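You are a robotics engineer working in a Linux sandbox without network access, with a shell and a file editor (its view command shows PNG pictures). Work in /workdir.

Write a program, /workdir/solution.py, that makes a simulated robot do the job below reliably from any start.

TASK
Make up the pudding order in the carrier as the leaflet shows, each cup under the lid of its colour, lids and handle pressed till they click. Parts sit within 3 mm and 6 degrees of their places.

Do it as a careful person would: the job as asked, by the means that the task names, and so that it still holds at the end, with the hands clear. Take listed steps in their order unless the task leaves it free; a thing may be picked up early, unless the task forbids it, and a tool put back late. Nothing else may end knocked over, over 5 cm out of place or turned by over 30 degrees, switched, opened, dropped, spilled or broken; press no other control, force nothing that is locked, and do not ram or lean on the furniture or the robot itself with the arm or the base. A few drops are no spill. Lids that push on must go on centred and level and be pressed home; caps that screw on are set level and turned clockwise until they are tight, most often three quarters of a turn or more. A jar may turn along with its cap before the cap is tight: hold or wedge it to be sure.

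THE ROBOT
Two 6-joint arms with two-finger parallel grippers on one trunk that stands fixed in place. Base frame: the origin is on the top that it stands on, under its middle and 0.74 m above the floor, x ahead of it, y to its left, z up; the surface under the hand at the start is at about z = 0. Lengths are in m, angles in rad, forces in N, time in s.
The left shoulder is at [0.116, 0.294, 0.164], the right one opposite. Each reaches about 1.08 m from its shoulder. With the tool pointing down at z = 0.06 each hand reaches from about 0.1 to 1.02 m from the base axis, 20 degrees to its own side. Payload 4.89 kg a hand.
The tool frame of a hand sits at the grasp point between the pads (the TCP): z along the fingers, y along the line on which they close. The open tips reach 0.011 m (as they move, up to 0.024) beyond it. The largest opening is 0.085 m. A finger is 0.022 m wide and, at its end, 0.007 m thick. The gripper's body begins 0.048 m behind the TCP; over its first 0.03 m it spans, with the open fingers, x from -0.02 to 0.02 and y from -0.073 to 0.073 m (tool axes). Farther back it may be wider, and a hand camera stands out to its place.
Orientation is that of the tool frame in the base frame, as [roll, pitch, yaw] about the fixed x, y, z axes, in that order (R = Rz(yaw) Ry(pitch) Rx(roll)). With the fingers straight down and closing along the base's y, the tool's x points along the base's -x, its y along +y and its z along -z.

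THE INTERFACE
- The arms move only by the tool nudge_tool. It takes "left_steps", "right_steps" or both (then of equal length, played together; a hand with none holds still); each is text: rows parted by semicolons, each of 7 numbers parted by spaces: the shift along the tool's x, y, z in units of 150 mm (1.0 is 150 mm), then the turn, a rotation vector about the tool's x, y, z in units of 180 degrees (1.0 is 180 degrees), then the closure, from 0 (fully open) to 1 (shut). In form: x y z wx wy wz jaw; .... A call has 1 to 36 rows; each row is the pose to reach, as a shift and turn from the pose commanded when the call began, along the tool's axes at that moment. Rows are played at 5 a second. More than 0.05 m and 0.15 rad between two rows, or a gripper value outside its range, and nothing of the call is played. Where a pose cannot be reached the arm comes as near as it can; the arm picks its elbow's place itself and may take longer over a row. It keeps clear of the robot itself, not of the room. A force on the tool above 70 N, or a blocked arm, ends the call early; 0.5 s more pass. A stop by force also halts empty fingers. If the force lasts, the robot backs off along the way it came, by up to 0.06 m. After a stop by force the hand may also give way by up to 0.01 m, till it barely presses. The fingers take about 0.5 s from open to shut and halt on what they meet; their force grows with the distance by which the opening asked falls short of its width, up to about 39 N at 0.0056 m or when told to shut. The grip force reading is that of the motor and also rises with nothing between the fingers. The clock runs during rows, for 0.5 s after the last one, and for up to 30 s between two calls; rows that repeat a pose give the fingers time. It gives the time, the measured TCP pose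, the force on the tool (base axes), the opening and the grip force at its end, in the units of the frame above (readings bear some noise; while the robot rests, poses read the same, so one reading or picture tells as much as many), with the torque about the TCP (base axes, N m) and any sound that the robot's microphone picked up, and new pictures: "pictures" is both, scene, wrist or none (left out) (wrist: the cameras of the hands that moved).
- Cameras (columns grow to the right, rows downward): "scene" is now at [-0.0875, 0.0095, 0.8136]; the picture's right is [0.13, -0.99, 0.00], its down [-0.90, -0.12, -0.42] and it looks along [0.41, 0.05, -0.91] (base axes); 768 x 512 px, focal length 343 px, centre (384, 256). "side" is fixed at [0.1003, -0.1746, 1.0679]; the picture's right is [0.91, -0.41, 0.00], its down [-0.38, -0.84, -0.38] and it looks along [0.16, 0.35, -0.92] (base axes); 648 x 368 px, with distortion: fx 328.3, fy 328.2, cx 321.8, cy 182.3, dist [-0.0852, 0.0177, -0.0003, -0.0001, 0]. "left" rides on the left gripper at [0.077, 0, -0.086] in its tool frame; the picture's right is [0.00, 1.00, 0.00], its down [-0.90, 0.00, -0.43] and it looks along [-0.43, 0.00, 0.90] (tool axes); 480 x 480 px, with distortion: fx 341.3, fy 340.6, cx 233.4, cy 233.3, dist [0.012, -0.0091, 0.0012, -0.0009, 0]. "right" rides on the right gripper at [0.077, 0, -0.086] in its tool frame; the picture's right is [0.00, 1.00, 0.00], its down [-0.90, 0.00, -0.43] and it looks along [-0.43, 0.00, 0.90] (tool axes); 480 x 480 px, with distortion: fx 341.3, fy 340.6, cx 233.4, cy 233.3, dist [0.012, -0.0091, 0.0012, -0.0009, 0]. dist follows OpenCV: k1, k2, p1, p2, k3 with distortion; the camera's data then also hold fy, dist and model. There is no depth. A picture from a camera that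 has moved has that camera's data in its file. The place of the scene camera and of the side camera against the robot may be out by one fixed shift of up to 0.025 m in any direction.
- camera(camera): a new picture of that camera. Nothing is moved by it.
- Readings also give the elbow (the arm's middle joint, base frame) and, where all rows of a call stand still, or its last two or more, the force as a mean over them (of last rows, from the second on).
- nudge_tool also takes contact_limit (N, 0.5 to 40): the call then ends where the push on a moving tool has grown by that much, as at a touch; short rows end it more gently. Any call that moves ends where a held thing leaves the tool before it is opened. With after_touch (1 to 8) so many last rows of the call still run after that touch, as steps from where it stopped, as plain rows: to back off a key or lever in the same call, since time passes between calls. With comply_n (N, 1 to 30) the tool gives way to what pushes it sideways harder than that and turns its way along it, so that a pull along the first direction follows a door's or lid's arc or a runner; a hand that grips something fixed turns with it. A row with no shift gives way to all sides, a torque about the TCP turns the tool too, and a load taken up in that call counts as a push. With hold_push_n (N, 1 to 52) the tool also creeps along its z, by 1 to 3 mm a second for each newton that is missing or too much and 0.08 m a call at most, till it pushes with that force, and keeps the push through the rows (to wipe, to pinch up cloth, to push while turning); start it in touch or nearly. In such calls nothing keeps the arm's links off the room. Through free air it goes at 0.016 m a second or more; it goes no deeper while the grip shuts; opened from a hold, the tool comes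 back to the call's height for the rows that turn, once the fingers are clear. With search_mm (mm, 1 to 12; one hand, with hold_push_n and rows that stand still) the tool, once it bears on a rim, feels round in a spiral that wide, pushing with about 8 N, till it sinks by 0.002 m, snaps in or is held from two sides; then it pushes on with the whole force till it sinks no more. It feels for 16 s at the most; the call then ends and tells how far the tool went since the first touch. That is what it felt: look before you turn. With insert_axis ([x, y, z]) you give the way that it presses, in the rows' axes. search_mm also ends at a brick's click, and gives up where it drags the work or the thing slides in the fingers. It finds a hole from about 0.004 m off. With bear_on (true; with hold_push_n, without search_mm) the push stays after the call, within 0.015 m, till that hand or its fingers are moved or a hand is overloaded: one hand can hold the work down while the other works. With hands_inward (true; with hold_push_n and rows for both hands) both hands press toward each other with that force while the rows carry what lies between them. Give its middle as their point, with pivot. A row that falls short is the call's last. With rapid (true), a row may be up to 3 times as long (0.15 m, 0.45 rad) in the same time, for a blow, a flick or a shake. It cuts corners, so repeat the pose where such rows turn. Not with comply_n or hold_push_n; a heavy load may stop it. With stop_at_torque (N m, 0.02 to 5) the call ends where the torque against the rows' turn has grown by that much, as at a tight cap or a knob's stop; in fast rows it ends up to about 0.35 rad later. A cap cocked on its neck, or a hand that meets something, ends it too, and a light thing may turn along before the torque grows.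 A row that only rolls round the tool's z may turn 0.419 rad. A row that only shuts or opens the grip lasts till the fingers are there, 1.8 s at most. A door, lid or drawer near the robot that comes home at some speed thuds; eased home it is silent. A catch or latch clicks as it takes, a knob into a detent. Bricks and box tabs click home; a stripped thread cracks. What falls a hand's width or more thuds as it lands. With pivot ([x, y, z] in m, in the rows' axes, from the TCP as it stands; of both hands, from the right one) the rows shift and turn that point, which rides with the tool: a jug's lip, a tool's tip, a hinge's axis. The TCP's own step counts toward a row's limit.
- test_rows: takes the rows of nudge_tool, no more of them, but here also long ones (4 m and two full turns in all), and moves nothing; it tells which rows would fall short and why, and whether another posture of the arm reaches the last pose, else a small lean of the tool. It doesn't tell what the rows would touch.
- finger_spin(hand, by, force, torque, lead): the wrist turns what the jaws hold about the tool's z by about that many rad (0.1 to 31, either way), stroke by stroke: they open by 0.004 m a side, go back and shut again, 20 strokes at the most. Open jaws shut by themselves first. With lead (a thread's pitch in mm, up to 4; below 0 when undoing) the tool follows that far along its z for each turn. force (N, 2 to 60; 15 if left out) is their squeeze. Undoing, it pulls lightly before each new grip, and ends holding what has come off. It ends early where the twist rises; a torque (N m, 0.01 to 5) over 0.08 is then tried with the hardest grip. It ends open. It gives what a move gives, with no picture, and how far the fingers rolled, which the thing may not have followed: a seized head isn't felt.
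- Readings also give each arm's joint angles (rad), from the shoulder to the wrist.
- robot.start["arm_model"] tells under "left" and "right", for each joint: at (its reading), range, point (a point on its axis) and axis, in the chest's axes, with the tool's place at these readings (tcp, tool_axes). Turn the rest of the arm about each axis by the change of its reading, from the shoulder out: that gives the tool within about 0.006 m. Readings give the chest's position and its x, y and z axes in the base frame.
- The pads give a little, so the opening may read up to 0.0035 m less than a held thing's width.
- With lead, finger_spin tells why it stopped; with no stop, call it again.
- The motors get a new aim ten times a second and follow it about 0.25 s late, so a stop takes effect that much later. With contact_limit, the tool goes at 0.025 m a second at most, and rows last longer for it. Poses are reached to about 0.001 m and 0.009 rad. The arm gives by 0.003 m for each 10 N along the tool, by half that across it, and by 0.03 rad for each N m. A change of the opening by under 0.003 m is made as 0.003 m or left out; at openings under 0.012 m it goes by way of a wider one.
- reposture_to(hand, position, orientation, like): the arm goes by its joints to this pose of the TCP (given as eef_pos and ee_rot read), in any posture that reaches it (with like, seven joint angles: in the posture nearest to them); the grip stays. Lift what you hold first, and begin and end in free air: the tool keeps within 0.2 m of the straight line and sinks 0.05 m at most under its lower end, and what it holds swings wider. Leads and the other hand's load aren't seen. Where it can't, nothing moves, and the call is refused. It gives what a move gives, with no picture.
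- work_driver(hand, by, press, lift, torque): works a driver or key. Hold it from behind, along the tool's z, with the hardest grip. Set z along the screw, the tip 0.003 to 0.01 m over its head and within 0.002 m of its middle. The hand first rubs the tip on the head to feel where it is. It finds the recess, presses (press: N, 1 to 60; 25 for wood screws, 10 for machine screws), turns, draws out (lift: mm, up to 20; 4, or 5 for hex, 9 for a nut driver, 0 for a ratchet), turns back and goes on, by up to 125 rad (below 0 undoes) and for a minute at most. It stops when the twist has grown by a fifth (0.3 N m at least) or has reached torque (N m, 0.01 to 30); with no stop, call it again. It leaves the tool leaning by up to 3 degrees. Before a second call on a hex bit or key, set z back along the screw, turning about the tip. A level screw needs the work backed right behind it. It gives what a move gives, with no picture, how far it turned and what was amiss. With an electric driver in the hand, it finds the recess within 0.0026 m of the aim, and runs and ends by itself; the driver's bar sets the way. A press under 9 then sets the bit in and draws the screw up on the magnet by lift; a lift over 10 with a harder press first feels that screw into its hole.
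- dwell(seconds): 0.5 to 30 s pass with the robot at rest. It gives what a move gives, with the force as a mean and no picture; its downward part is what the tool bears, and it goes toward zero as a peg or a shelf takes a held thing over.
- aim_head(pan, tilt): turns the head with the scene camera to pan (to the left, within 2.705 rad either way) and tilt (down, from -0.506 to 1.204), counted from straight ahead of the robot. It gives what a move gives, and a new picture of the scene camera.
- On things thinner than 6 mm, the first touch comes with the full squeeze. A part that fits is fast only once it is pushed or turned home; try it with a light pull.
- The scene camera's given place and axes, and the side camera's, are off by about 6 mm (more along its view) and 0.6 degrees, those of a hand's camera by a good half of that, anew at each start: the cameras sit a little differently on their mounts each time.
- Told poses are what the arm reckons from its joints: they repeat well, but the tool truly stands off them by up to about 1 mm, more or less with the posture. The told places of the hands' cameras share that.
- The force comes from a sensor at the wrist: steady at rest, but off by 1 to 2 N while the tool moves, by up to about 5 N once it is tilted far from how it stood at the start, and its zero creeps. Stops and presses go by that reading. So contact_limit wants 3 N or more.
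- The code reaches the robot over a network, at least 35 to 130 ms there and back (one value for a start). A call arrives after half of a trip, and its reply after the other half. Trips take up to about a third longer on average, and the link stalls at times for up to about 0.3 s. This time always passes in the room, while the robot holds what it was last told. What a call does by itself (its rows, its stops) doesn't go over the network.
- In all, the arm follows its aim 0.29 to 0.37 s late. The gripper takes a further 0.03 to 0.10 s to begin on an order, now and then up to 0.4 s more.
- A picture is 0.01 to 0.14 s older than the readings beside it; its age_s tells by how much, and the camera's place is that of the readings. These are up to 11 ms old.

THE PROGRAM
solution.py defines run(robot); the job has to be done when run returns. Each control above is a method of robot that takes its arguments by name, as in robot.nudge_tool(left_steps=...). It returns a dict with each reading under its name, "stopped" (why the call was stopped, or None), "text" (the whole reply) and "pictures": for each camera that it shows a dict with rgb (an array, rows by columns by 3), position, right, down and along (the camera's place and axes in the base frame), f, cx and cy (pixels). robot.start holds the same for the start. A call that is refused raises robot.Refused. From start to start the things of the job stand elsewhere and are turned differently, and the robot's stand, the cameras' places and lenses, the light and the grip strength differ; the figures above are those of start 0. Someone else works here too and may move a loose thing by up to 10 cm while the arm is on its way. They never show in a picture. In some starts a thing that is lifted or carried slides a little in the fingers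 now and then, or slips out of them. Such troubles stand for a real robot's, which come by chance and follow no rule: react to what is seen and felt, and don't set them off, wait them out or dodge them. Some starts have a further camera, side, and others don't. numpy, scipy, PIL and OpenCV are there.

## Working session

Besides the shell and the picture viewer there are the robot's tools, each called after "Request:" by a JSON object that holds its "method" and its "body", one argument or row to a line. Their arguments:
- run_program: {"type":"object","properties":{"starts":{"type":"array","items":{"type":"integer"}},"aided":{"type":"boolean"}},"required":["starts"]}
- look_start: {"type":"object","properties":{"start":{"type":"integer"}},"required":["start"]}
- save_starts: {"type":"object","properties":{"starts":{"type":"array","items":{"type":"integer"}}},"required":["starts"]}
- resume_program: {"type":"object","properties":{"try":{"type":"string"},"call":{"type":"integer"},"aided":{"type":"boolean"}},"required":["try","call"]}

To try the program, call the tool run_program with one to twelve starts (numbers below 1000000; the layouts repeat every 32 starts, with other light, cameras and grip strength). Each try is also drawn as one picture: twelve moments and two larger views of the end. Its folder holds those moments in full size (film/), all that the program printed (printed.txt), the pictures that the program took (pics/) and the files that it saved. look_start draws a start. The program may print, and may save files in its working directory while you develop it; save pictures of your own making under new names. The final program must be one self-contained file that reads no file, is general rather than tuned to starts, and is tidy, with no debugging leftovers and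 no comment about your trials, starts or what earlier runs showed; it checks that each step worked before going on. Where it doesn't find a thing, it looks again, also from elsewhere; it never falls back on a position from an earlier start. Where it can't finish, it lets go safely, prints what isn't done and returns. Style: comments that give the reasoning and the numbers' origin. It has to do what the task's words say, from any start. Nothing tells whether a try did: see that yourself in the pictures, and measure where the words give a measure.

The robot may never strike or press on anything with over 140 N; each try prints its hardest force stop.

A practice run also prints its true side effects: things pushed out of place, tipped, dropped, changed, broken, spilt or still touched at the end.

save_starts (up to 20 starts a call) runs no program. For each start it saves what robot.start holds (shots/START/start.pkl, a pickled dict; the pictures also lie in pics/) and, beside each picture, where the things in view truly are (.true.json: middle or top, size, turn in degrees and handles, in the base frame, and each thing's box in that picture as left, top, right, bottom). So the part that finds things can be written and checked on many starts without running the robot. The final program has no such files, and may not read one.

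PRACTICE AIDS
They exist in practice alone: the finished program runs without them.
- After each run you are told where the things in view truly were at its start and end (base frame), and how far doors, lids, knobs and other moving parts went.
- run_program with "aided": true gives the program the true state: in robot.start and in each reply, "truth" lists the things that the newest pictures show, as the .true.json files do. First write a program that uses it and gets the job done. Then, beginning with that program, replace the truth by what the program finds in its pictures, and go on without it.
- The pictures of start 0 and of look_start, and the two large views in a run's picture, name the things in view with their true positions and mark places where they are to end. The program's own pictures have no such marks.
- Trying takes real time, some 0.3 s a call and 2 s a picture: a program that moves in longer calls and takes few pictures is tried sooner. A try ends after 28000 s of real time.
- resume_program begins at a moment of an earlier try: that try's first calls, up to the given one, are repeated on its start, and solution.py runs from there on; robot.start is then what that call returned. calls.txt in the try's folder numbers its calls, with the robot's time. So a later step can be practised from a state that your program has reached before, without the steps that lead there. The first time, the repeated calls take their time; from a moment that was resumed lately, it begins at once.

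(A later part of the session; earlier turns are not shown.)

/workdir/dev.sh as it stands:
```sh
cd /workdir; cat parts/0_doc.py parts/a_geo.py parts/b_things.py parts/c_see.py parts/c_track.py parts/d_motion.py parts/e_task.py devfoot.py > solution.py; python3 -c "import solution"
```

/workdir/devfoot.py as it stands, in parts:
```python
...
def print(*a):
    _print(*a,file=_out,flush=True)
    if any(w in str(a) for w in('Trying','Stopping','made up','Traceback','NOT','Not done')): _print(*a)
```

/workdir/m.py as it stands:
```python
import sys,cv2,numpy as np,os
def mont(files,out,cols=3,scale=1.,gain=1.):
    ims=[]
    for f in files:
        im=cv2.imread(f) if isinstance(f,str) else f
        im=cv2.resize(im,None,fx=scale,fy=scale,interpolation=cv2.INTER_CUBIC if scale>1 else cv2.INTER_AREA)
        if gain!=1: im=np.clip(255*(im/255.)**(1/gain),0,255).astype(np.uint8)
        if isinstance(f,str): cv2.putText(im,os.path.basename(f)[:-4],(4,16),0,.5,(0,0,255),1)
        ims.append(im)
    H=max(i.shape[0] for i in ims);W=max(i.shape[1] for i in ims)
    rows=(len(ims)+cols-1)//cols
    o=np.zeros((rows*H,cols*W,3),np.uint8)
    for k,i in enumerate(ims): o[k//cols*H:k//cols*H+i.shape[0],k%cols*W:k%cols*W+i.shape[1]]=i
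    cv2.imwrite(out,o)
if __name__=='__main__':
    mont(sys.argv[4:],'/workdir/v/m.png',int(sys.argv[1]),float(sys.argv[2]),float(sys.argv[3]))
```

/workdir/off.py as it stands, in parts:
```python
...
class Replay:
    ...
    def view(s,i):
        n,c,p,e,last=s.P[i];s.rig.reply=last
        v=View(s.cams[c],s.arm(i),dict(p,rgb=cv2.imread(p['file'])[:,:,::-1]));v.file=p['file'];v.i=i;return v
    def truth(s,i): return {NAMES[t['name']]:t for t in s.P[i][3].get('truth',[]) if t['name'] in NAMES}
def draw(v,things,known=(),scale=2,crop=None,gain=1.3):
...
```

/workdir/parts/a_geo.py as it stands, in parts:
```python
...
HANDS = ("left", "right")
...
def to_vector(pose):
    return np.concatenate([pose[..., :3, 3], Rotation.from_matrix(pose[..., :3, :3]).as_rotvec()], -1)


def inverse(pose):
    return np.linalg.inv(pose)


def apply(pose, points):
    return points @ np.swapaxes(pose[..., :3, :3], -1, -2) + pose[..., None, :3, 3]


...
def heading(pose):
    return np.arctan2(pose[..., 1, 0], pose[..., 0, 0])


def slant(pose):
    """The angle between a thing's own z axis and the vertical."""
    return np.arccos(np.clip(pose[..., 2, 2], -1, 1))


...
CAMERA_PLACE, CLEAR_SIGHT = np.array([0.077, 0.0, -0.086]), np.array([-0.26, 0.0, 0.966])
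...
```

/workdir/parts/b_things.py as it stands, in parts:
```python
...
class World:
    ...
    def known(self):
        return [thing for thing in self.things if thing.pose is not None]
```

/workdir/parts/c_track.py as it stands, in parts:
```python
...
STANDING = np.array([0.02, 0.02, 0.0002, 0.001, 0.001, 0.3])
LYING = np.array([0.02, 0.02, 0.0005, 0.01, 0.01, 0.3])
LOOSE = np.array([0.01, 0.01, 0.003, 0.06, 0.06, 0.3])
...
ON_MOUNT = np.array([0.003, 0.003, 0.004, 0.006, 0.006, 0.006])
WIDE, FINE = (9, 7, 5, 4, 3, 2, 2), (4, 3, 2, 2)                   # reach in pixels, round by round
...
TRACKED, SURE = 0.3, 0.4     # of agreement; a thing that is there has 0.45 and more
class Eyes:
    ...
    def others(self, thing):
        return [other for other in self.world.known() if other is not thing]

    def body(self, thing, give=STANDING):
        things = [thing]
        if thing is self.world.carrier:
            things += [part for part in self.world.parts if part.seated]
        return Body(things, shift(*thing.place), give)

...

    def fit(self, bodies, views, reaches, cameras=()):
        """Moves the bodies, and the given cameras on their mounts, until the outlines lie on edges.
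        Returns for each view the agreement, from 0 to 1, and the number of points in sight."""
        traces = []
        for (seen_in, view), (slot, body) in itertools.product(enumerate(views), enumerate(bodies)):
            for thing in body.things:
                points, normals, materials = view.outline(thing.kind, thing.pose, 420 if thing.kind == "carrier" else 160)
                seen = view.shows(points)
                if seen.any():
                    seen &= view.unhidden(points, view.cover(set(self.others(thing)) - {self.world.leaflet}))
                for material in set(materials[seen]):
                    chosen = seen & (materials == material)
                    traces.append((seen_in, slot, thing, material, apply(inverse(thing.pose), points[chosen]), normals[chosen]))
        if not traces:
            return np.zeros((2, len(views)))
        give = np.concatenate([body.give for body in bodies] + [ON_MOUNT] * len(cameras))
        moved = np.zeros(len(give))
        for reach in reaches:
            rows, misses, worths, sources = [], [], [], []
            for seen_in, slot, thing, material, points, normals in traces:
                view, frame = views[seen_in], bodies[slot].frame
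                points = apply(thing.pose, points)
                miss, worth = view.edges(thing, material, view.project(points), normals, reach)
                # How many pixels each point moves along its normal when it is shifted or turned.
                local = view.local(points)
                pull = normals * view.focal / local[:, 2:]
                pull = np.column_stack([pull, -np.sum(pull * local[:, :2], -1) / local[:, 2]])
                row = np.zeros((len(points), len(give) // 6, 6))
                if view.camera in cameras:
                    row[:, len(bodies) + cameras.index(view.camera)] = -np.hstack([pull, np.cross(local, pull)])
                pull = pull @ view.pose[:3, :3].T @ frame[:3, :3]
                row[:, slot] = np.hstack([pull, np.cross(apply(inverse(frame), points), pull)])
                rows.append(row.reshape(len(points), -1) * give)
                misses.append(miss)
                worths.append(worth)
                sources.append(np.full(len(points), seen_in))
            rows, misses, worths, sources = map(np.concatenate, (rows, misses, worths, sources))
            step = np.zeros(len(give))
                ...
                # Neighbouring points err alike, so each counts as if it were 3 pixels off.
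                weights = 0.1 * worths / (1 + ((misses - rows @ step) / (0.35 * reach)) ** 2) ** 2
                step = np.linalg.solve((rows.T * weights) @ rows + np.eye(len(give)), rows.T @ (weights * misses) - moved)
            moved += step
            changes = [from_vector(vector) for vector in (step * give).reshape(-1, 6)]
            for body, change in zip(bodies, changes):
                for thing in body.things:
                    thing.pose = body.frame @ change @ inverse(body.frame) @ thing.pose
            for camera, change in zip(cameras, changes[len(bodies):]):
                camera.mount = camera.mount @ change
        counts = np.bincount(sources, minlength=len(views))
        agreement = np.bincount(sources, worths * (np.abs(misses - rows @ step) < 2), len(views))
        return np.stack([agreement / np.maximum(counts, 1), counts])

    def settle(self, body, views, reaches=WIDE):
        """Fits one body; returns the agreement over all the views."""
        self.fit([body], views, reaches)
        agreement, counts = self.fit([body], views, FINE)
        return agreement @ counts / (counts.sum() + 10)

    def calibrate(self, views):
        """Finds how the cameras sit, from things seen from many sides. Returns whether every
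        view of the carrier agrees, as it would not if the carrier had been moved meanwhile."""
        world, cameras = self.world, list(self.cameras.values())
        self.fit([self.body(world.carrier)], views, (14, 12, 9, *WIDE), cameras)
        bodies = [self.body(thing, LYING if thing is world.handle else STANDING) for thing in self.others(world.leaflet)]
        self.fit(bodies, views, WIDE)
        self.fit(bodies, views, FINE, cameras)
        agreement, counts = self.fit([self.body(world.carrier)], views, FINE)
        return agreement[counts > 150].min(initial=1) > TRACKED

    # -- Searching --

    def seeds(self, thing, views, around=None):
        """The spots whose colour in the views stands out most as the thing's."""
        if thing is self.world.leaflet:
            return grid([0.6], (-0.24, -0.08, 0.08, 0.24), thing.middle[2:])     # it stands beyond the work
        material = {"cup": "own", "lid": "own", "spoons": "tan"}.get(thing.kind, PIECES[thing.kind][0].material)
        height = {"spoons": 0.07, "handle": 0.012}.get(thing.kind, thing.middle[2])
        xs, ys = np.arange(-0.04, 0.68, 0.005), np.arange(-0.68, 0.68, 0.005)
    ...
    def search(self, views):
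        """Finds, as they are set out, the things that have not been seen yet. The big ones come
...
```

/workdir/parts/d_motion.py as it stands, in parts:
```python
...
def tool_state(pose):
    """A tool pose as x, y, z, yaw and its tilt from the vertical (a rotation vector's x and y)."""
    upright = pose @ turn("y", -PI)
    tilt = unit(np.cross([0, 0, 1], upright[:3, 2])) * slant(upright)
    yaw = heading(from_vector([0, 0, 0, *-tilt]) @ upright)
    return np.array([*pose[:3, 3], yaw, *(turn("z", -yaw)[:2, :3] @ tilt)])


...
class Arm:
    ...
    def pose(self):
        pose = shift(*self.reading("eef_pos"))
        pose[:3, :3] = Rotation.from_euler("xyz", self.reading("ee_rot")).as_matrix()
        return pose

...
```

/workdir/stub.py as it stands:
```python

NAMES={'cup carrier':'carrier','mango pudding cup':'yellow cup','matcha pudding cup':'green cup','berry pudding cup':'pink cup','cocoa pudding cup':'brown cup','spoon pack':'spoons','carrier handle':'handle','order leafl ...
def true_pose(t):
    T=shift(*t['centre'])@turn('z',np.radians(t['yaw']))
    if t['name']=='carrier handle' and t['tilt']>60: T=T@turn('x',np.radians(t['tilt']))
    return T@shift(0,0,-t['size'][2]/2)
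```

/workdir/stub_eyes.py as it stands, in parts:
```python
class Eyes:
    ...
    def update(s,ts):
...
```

```bash
cd /workdir && cat > t14.py <<'E'
from off import *
R=Replay(sys.argv[1]);n=int(sys.argv[2]);m=int(sys.argv[3])
V=[R.view(i) for i in range(m)];E=R.eyes;W=R.world;tr={}
for i in range(m): tr.update(R.truth(i))
print([p[0] for p in R.P[:40]])
E.log=lambda th,c,p,*a: print(th.name,round(c,2),p is not None and (p[:2,3].round(3),round(np.degrees(heading(p)))),tr[th.name]['centre'] if th.name in tr else '') if c>.3 else None
E.search(V[:n])
print('ok',E.calibrate(V))
a,c=E.fit([E.body(W.carrier)],V,FINE);print(a,c,W.carrier.pose[:3,3]*1000,np.degrees(heading(W.carrier.pose)),*[to_vector(c.mount)*1000 for c in E.cameras.values()])
cv2.imwrite('v/m.png',np.vstack([np.hstack([draw(v,W.known(),W.known(),1) for v in V[i:i+4]]) for i in (m-8,m-4)]))
E
python3 t14.py 013_start86 8 16
```

```text
[3, 5, 7, 9, 11, 13, 16, 19, 21, 24, 28, 31, 33, 36, 39, 41, 43, 45, 47, 49, 51, 53, 55, 58, 60, 62, 65, 68, 70, 73, 77, 80, 82, 85, 88, 90, 92, 94, 96, 98]
leaflet 0.71 (array([0.62, 0.02]), -88) [0.618, 0.022, 0.133]
leaflet 0.37 (array([ 0.62, -0.04]), -88) [0.618, 0.022, 0.133]
leaflet 0.34 (array([0.62, 0.16]), -90) [0.618, 0.022, 0.133]
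carrier 0.7 (array([ 0.27, -0.06]), 11) [0.275, -0.059, 0.015]
yellow lid 0.93 (array([ 0.25, -0.27]), 0) [0.254, -0.269, 0.008]
green lid 0.91 (array([0.46, 0.08]), 0) [0.459, 0.076, 0.008]
brown lid 0.9 (array([ 0.42, -0.32]), 0) [0.423, -0.319, 0.008]
pink lid 0.87 (array([ 0.45, -0.17]), 0) [0.443, -0.169, 0.008]
pink cup 0.87 (array([0.04, 0.23]), 0) [0.043, 0.227, 0.03]
brown cup 0.87 (array([0.4 , 0.24]), 0) [0.401, 0.232, 0.03]
green cup 0.85 (array([0.32, 0.47]), 0) [0.317, 0.457, 0.03]
yellow cup 0.8 (array([0.35, 0.12]), 0) [0.346, 0.114, 0.03]
brown cup 0.73 (array([ 0.42, -0.3 ]), 0) [0.401, 0.232, 0.03]
green lid 0.69 (array([0.31, 0.5 ]), 0) [0.459, 0.076, 0.008]
yellow cup 0.65 (array([ 0.26, -0.26]), 0) [0.346, 0.114, 0.03]
pink cup 0.59 (array([ 0.43, -0.17]), 0) [0.043, 0.227, 0.03]
yellow lid 0.54 (array([0.34, 0.11]), 0) [0.254, -0.269, 0.008]
green cup 0.5 (array([0.45, 0.09]), 0) [0.317, 0.457, 0.03]
pink lid 0.47 (array([-0.  ,  0.24]), 0) [0.443, -0.169, 0.008]
brown lid 0.45 (array([0.41, 0.24]), 0) [0.423, -0.319, 0.008]
yellow lid 0.41 (array([ 0.16, -0.64]), 0) [0.254, -0.269, 0.008]
yellow lid 0.38 (array([ 0.07, -0.64]), 0) [0.254, -0.269, 0.008]
brown lid 0.36 (array([ 0.1 , -0.67]), 0) [0.423, -0.319, 0.008]
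yellow cup 0.35 (array([ 0.17, -0.63]), 0) [0.346, 0.114, 0.03]
yellow cup 0.35 (array([ 0.08, -0.63]), 0) [0.346, 0.114, 0.03]
pink lid 0.34 (array([0.01, 0.28]), 0) [0.443, -0.169, 0.008]
brown lid 0.33 (array([ 0.18, -0.67]), 0) [0.423, -0.319, 0.008]
brown cup 0.32 (array([ 0.1 , -0.65]), 0) [0.401, 0.232, 0.03]
handle 0.86 (array([ 0.18, -0.38]), 65) [0.233, -0.407, 0.011]
handle 0.85 (array([ 0.18, -0.38]), 65) [0.233, -0.407, 0.011]
handle 0.85 (array([ 0.18, -0.38]), 65) [0.233, -0.407, 0.011]
holder 0.82 (array([ 0.31, -0.36]), 0) [0.31, -0.365, 0.01]
spoons 0.61 (array([0.26, 0.34]), 23) [0.261, 0.328, 0.044]
spoons 0.57 (array([0.36, 0.12]), 49) [0.261, 0.328, 0.044]
holder 0.34 (array([0.21, 0.67]), 0) [0.31, -0.365, 0.01]
ok False
[0.   0.78 0.72 0.72 0.71 0.8  0.79 0.79 0.8  0.79 0.83 0.29 0.48 0.42 0.   0.79] [  0. 420. 211. 132. 420. 334. 420. 420. 417. 420. 420. 419. 419. 420.   0. 420.] [275.27 -59.86  -0.15] -168.6081907655904 [-1.19  0.64 10.64 -4.87 -4.5  -4.75] [-3.3  -2.09  0.61 -0.9   0.08  3.48]
```

View /workdir/v/m.png

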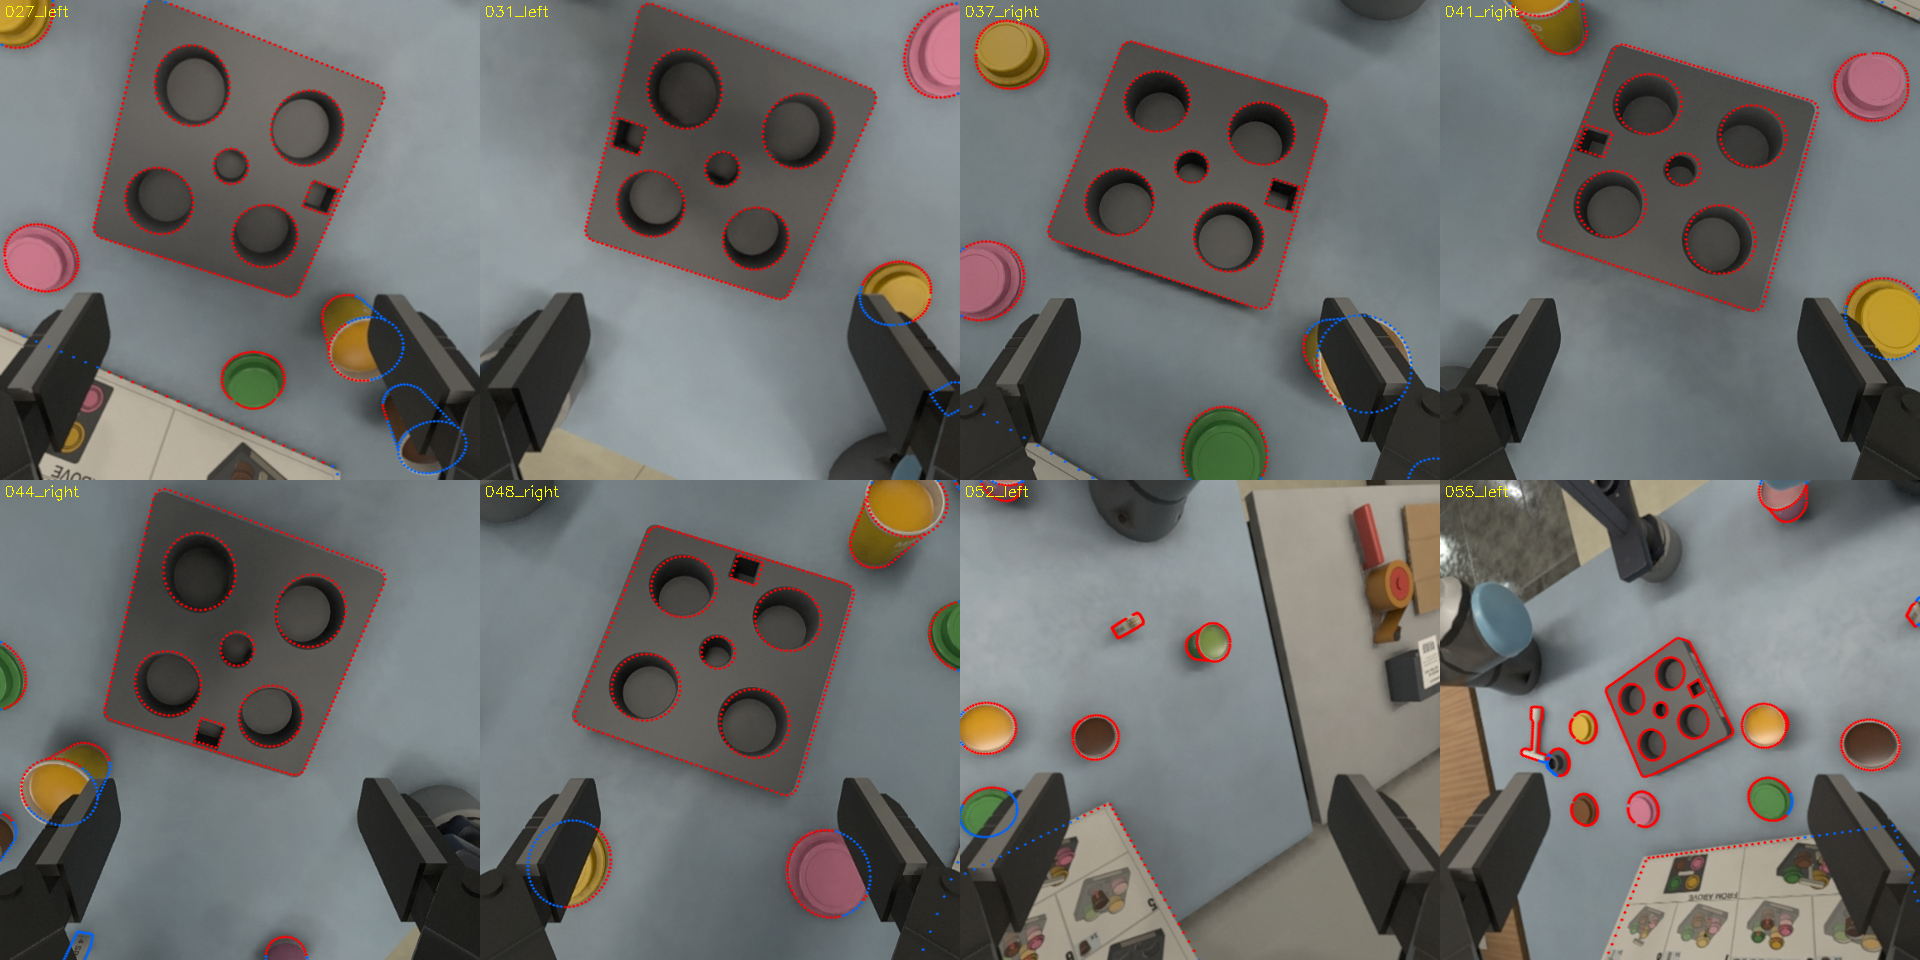

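```bash
cd /workdir && cat >> t14.py <<'E'
for i in range(m):
    n,c,p,e,last=R.P[i];T=pose(last,c)
    print(n,c,(np.array(p['position'])-apply(T,CAMERA_PLACE[None])[0])*1000,p.get('age_s'),list(e.keys())[:5])
for k in range(3):
    E.fit([E.body(W.carrier)],V,(14,14,12,12,9,*WIDE),list(E.cameras.values()))
    a,c=E.fit([E.body(W.carrier)],V,FINE);print(a,W.carrier.pose[:3,3]*1000,*[to_vector(c.mount)*1000 for c in E.cameras.values()])
for v in V[8:14]:
    p0=W.carrier.pose;E.settle(E.body(W.carrier,LOOSE),[v]);print(to_vector(W.carrier.pose@inverse(p0))[3:]*1000,(W.carrier.pose-p0)[:3,3]*1000,E.fit([E.body(W.carrier)],[v],(2,))[0]);W.carrier.pose=p0
E
sed -i 's/^from off import \*/from off import *\nfrom lg import pose/' t14.py; python3 t14.py 013_start86 8 14 2>&1| tail -24
```

```text
[0.   0.78 0.72 0.72 0.71 0.8  0.79 0.79 0.8  0.79 0.83 0.29 0.48 0.42] [  0. 420. 211. 132. 420. 334. 420. 420. 417. 420. 420. 419. 419. 420.] [275.27 -59.87  -0.15] -168.603051201239 [-1.11  0.65 10.68 -4.8  -4.75 -4.89] [-3.33 -2.1   0.62 -0.93  0.16  3.43]
3 left [ 0.25 -0.81  0.67] 0.133 ['stopped', 'taken', 'truth', 'call', 'pictures']
5 left [ 0.34 -0.46  0.51] 0.134 ['stopped', 'taken', 'truth', 'call', 'pictures']
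7 left [ 0.37 -0.7   0.51] 0.138 ['stopped', 'taken', 'truth', 'call', 'pictures']
9 right [-0.14  0.34  0.21] 0.121 ['stopped', 'taken', 'truth', 'call', 'pictures']
11 right [0.2  0.47 0.21] 0.136 ['stopped', 'taken', 'truth', 'call', 'pictures']
13 right [0.21 0.44 0.11] 0.116 ['stopped', 'taken', 'truth', 'call', 'pictures']
16 left [ 0.43 -0.51  0.68] 0.124 ['stopped', 'taken', 'truth', 'call', 'pictures']
19 left [ 0.15 -0.57  0.46] 0.12 ['stopped', 'taken', 'truth', 'call', 'pictures']
21 left [ 0.43 -0.4   0.79] 0.124 ['stopped', 'taken', 'truth', 'call', 'pictures']
24 left [ 0.09 -0.7   0.51] 0.14 ['stopped', 'taken', 'truth', 'call', 'pictures']
28 right [0.48 0.12 0.21] 0.125 ['stopped', 'taken', 'truth', 'call', 'pictures']
31 right [-0.06 -0.02  0.08] 0.128 ['stopped', 'taken', 'truth', 'call', 'pictures']
33 right [-0.19  0.2   0.23] 0.132 ['stopped', 'taken', 'truth', 'call', 'pictures']
36 right [-0.24 -0.04  0.26] 0.125 ['stopped', 'taken', 'truth', 'call', 'pictures']
[0.   0.78 0.72 0.71 0.72 0.8  0.79 0.79 0.8  0.79 0.83 0.26 0.47 0.43] [275.26 -59.88  -0.18] [-0.94  0.59 10.61 -5.1  -5.5  -4.37] [-3.4  -2.13  0.98 -0.94  0.47  3.13]
[0.   0.78 0.72 0.71 0.72 0.8  0.79 0.79 0.8  0.79 0.83 0.26 0.47 0.43] [275.26 -59.88  -0.2 ] [-0.93  0.57 10.63 -5.15 -5.53 -4.32] [-3.4  -2.12  1.01 -0.94  0.48  3.12]
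[0.   0.78 0.72 0.71 0.72 0.8  0.79 0.79 0.8  0.79 0.83 0.26 0.47 0.43] [275.26 -59.88  -0.21] [-0.93  0.57 10.65 -5.17 -5.51 -4.32] [-3.4  -2.11  1.02 -0.93  0.47  3.11]
[-0.01 -1.76 -0.48] [ 0.03 -0.05  0.2 ] [0.8]
[-0.81 -0.93  0.14] [ 0.01 -0.06 -0.13] [0.79]
[0.77 0.16 0.36] [-0.07  0.07 -0.14] [0.83]
[-1.76  0.93  1.05] [-2.16  2.34 -0.42] [0.81]
[2.49 3.06 0.88] [-0.45  2.17 -0.07] [0.82]
[-0.26 -0.79  0.91] [-2.24  0.19  0.06] [0.81]
```

```bash
cd /workdir && python3 - <<'E'
p='parts/c_track.py';s=open(p).read()
a=s.index('    def calibrate(');b=s.index('    # -- Searching --')
s=s[:a]+'''    def calibrate(self, views):
        """Finds how the cameras sit, from things seen from many sides. The arms' reckonings may
        disagree by 2 mm, so each camera is taken by itself. Returns whether every view of the
        carrier agrees, as it would not if the carrier had been moved meanwhile."""
        world, worst = self.world, 1
        carrier = [self.body(world.carrier)]
        bodies = [self.body(thing, LYING if thing is world.handle else STANDING) for thing in self.others(world.leaflet)]
        for camera in self.cameras.values():
            own = [view for view in views if view.camera is camera]
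            self.fit(carrier, own, (14, 12, 9, *WIDE), camera)
            self.fit(bodies, own, WIDE)
            self.fit(bodies, own, FINE, camera)
            agreement, counts = self.fit(carrier, own, FINE)
            worst = agreement[counts > 150].min(initial=worst)
        return worst > TRACKED

'''+s[b:]
s=s.replace('''def fit(self, bodies, views, reaches, cameras=()):
        """Moves the bodies, and the given cameras on their mounts, until''','''def fit(self, bodies, views, reaches, camera=None):
        """Moves the bodies, and if it is given the camera on its mount, until''')
s=s.replace("[ON_MOUNT] * len(cameras))","[ON_MOUNT] * bool(camera))")
s=s.replace('''                if view.camera in cameras:
                    row[:, len(bodies) + cameras.index(view.camera)] = -np''','''                if camera:
                    row[:, -1] = -np''')
s=s.replace('''            for camera, change in zip(cameras, changes[len(bodies):]):
                camera.mount = camera.mount @ change
''','''            if camera:
                camera.mount = camera.mount @ changes[-1]
''')
open(p,'w').write(s)
E
sed -i '/^for i in range(m):$/,$d' t14.py; python3 t14.py 013_start86 6 14 | tail -2;  python3 bel.py 3.5 013_start71 013_start73 013_start69| awk '$1>42 || /start/' | head -70
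```

```text
ok True
[0.   0.78 0.74 0.71 0.71 0.8  0.71 0.72 0.72 0.71 0.83 0.8  0.82 0.82] [  0. 420. 213. 131. 420. 334. 420. 420. 416. 420. 420. 419. 419. 420.] [274.18 -58.79  -0.08] -168.57285551806993 [-1.02  0.62 10.54 -5.01 -5.05 -4.79] [-1.82 -2.05  0.83  0.49 -0.01  2.74]
013_start71 1266.1
   89 pink cup free [96.7 15.9 -0. ] 0.0 0
   306 spoons held [-27.4  -2.1 -24.1] -21.9 -0.1
   308 spoons held [-26.9  -1.7 -25. ] -22.9 -0.1
   316 spoons seated [11.5 -0.1  8.1] -89.9 -1.0
013_start73 1319.0
   253 spoons held [  0.9  -8.  -14.6] -11.7 0.1
   267 spoons held [  0.7  -5.4 -14.9] -14.9 0.2
   271 spoons held [  0.6  -1.2 -18.8] -7.8 0.3
   287 spoons held [  0.5  -2.  -19.9] -7.8 0.2
   317 handle held [-0.6 -4.9 12.8] -39.5 0.3
   320 handle held [-11.5  -6.5   4.5] -40.8 4.1
   427 handle free [ 1.2 -2.  13.6] 17.2 -0.3
   429 handle free [ 1.9 -4.1 13.6] 17.2 -0.6
   439 handle free [ 2.7 -3.5 13.6] 17.2 -0.6
013_start69 1226.2
   144 yellow lid free [-48.6  48.4   0. ] 0.0 0
   278 spoons free [ 0.5  2.4 -0. ] 0.0 27.2
```

```bash
cd /workdir && cat > sh.py <<'E'
# pictures of a run between two calls, with the belief that stood AFTER each (next picture's belief moved with the grip)
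from off import *
from lg import pose
run=sys.argv[1];a,b=int(sys.argv[2]),int(sys.argv[3]);name=sys.argv[4];cols=int(sys.argv[5]) if len(sys.argv)>5 else 4;half=int(sys.argv[6]) if len(sys.argv)>6 else 240
R=Replay(run);ims=[]
n0=next(i for i,p in enumerate(R.P) if p[2]['position'][2]<.25);V=[R.view(i) for i in range(n0)];R.eyes.search(V[:6]);R.eyes.calibrate(V)
for i,(n,c,p,e,last) in enumerate(R.P):
    if a<=n<=b:
        v=R.view(i);th=R.by[name];t=R.truth(i).get(name);p,g,s=e['belief'][name];th.pose=p
        if g is not None:
            h=next(h for h in HANDS if e['loads'][h]==name);th.pose=pose(last,h)@g
        print(i,n,c,'w%.1f'%(last[c+'_gripper_width']*1000),tool_state(pose(last,c))*[1000,1000,1000,1,1,1],'| truth',t and (t['centre'],t['yaw'],t['tilt']),'| belief',p is not None and (th.place*1000,round(np.degrees(slant(th.pose)))))
        im=draw(v,[th] if p is not None else [],(),240//half*2 if half<240 else 1,None if half==240 else (np.array(t['centre']) if t else th.place,half))
        ims.append(cv2.resize(im,(400,400)))
while len(ims)%cols: ims.append(0*ims[0])
cv2.imwrite('v/m.png',np.vstack([np.hstack(ims[i:i+cols]) for i in range(0,len(ims),cols)]))
E
python3 sh.py 013_start71 285 320 spoons
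```

```text
75 285 left w85.2 [364.8  185.8  450.3   -0.4   -0.51   0.37] | truth ([0.223, 0.423, 0.044], -114.0, 0) | belief (array([223.44, 422.17,  44.  ]), 0)
76 287 left w85.2 [383.4  179.3  420.    -0.3   -0.     0.71] | truth ([0.223, 0.423, 0.044], -114.0, 0) | belief (array([223.44, 422.17,  44.  ]), 0)
77 289 right w84.7 [ 365.2  -185.5   449.9     0.19   -0.52    0.37] | truth ([0.223, 0.423, 0.044], -114.0, 0) | belief (array([223.44, 422.17,  44.  ]), 0)
78 291 right w84.7 [ 364.9  -185.4   450.4     0.41    0.52    0.37] | truth ([0.223, 0.423, 0.044], -114.0, 0) | belief (array([223.44, 422.17,  44.  ]), 0)
79 293 right w84.7 [ 382.6 -179.5  420.4    0.3   -0.     0.7] | truth ([0.223, 0.423, 0.044], -114.0, 0) | belief (array([223.44, 422.17,  44.  ]), 0)
80 296 right w35.3 [240.4 410.9 182.9   2.7   0.   -0.2] | truth ([0.223, 0.423, 0.044], -114.0, 0) | belief (array([223.24, 421.32,  44.  ]), 0)
81 298 right w35.3 [231.9  418.6  126.4    2.71  -0.    -0.2 ] | truth ([0.223, 0.423, 0.044], -114.0, 0) | belief (array([222.79, 422.38,  44.01]), 0)
82 304 right w17.3 [244.2  413.6  184.3    2.71   0.01  -0.2 ] | truth ([0.241, 0.415, 0.134], -114.0, 0) | belief (array([241.12, 414.71, 134.22]), 0)
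83 306 right w17.3 [226.2   42.6  205.8   -3.09  -0.01   0.18] | truth ([0.242, 0.044, 0.158], -87.0, 22) | belief (array([214.62,  41.86, 133.88]), 0)
84 308 right w17.3 [226.5   42.8  156.    -3.09  -0.01   0.19] | truth ([0.242, 0.044, 0.109], -87.0, 23) | belief (array([215.09,  42.32,  83.99]), 0)
85 316 right w29.3 [227.1   42.3  205.8   -3.08  -0.01   0.18] | truth ([0.204, 0.042, 0.04], -86.0, 90) | belief (array([215.54,  41.92,  48.1 ]), 0)
86 320 left w31.7 [  81.5  -157.1   104.9    -0.99   -0.     -0.04] | truth ([0.204, 0.042, 0.04], -86.0, 90) | belief (array([215.14,  41.93,  48.08]), 0)
```

View /workdir/v/m.png

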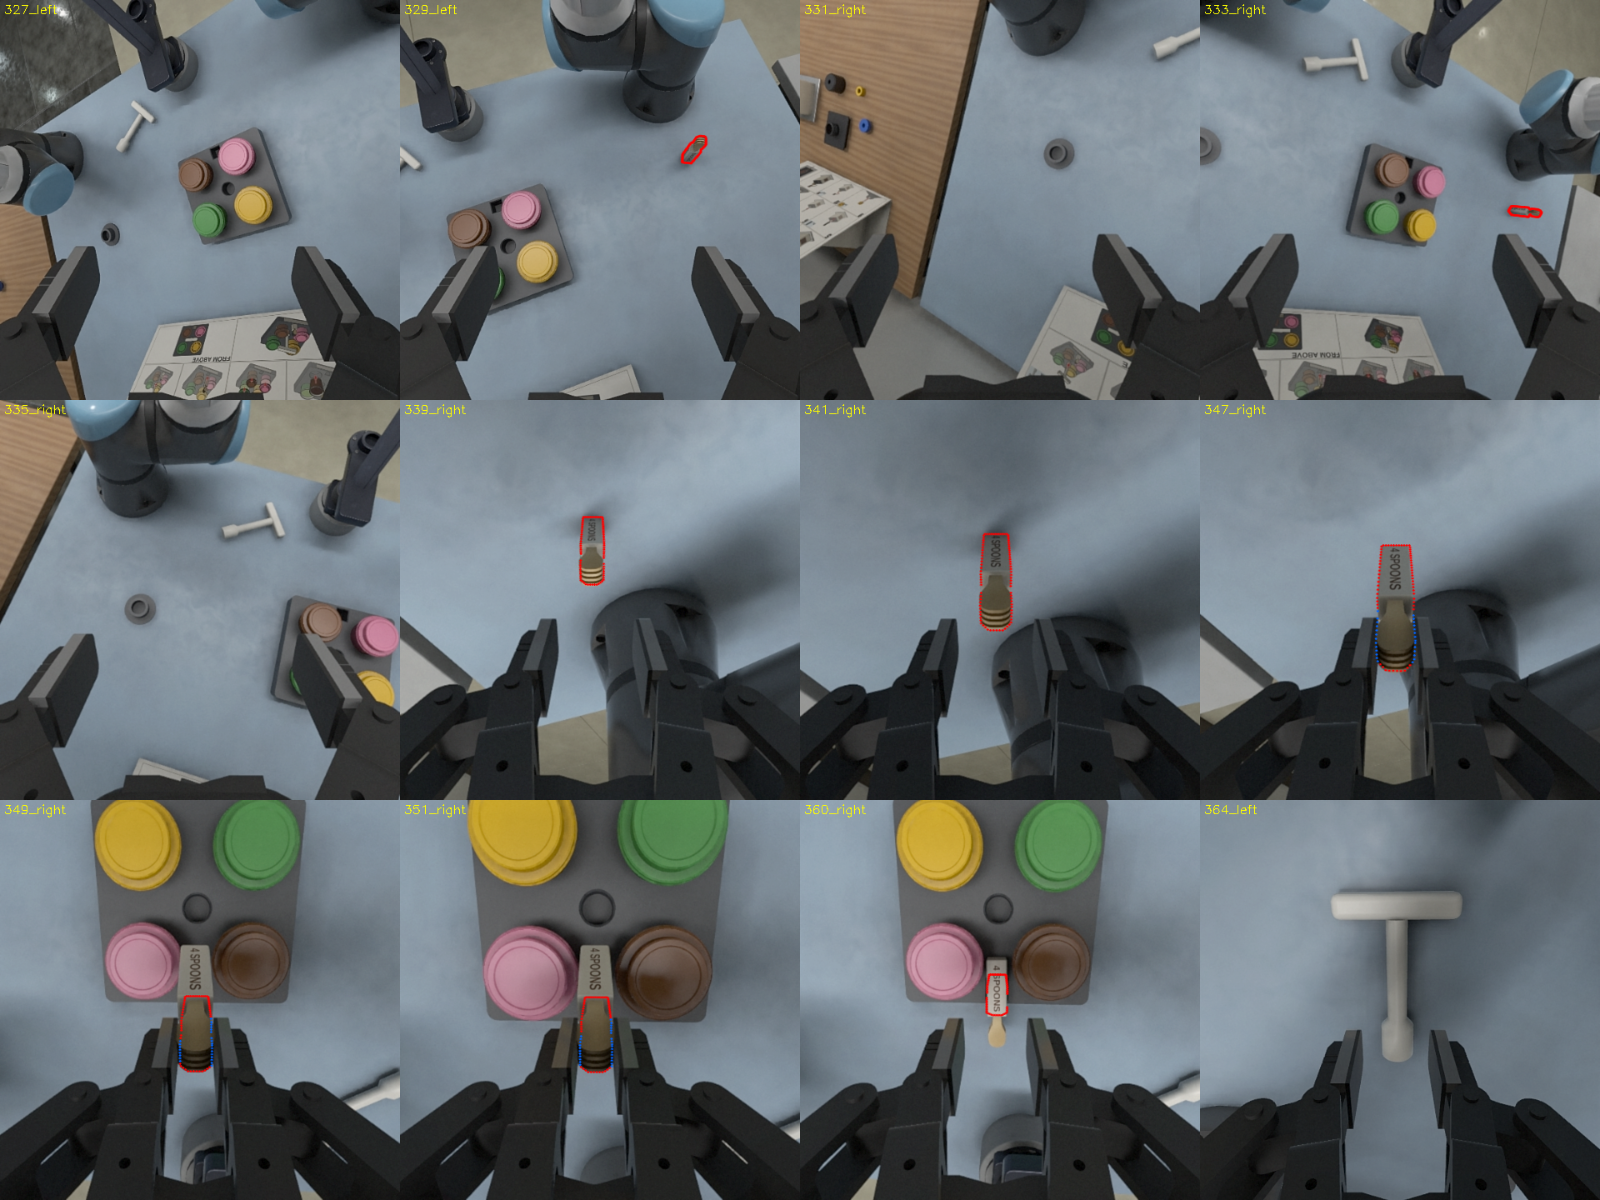

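```bash
cd /workdir && cat runs/013_start73/notes.txt | cut -c1-200 | head -8; python3 sh.py 013_start73 296 345 handle
```

```text
Trying again: the handle was not gripped properly.
   [call 385 t 672.9 heard thud | stopped in row 9 (right hand): the held thing left the tool; the commanded pose is now the measured one [] ]
Trying again: the handle slipped out of the right hand.
Trying again: the handle was not gripped properly.
Trying again: the handle was not gripped properly.
Trying again: the handle was not gripped properly.
Trying again: the handle was not gripped properly.
Trying again: the handle was not gripped properly.
73 298 right w12.8 [139.4    7.7  155.4    1.67   0.     0.1 ] | truth ([0.3, -0.462, 0.012], -10.0, 94) | belief (array([ 300.59, -461.63,   10.68]), 92)
74 307 right w24.9 [139.7    7.6  206.2    1.66  -0.01   0.09] | truth ([0.3, -0.462, 0.012], -10.0, 94) | belief (array([ 300.59, -461.63,   10.68]), 92)
75 310 right w30.8 [ 297.   -485.9   106.5    -1.74   -0.      0.34] | truth ([0.3, -0.462, 0.012], -10.0, 94) | belief (array([ 300.59, -461.63,   10.68]), 92)
76 312 right w30.8 [ 299.3  -470.3    61.2    -1.76    0.      0.34] | truth ([0.3, -0.462, 0.012], -10.0, 94) | belief (array([ 300.63, -461.77,   10.69]), 92)
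77 317 right w14.1 [ 295.9  -486.1   106.2    -1.76    0.      0.34] | truth ([0.296, -0.484, 0.075], -11.0, 132) | belief (array([ 295.43, -488.92,   87.77]), 93)
78 320 left w33.2 [358.8  250.8  352.    -1.05   0.    -0.  ] | truth ([0.37, 0.257, 0.215], 116.0, 41) | belief (array([358.74, 250.3 , 219.5 ]), 0)
79 321 right w14.1 [342.9  241.2  215.8    0.52   0.    -1.27] | truth ([0.37, 0.257, 0.215], 116.0, 41) | belief (array([358.74, 250.3 , 219.5 ]), 0)
80 323 left w33.2 [359.1  250.6  313.6   -1.04  -0.01   0.  ] | truth ([0.37, 0.257, 0.215], 116.0, 41) | belief (array([358.47, 250.43, 219.49]), 0)
81 324 right w14.1 [342.8  241.2  215.9    0.52   0.    -1.27] | truth ([0.37, 0.257, 0.215], 116.0, 41) | belief (array([358.47, 250.43, 219.49]), 0)
82 331 right w14.1 [342.8  241.2  215.8    0.52   0.    -1.27] | truth ([0.37, 0.257, 0.215], 116.0, 41) | belief (array([358.63, 250.44, 219.33]), 0)
83 339 left w85.1 [419.   142.1  218.2   -0.52   0.     0.6 ] | truth ([0.312, 0.192, 0.011], 150.0, 92) | belief False
84 342 left w85.1 [294.   214.1  251.     2.61   0.     0.15] | truth ([0.312, 0.192, 0.011], 150.0, 92) | belief False
85 344 left w85.1 [376.9  299.6  217.4    1.05   0.     0.6 ] | truth ([0.312, 0.192, 0.011], 150.0, 92) | belief False
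```

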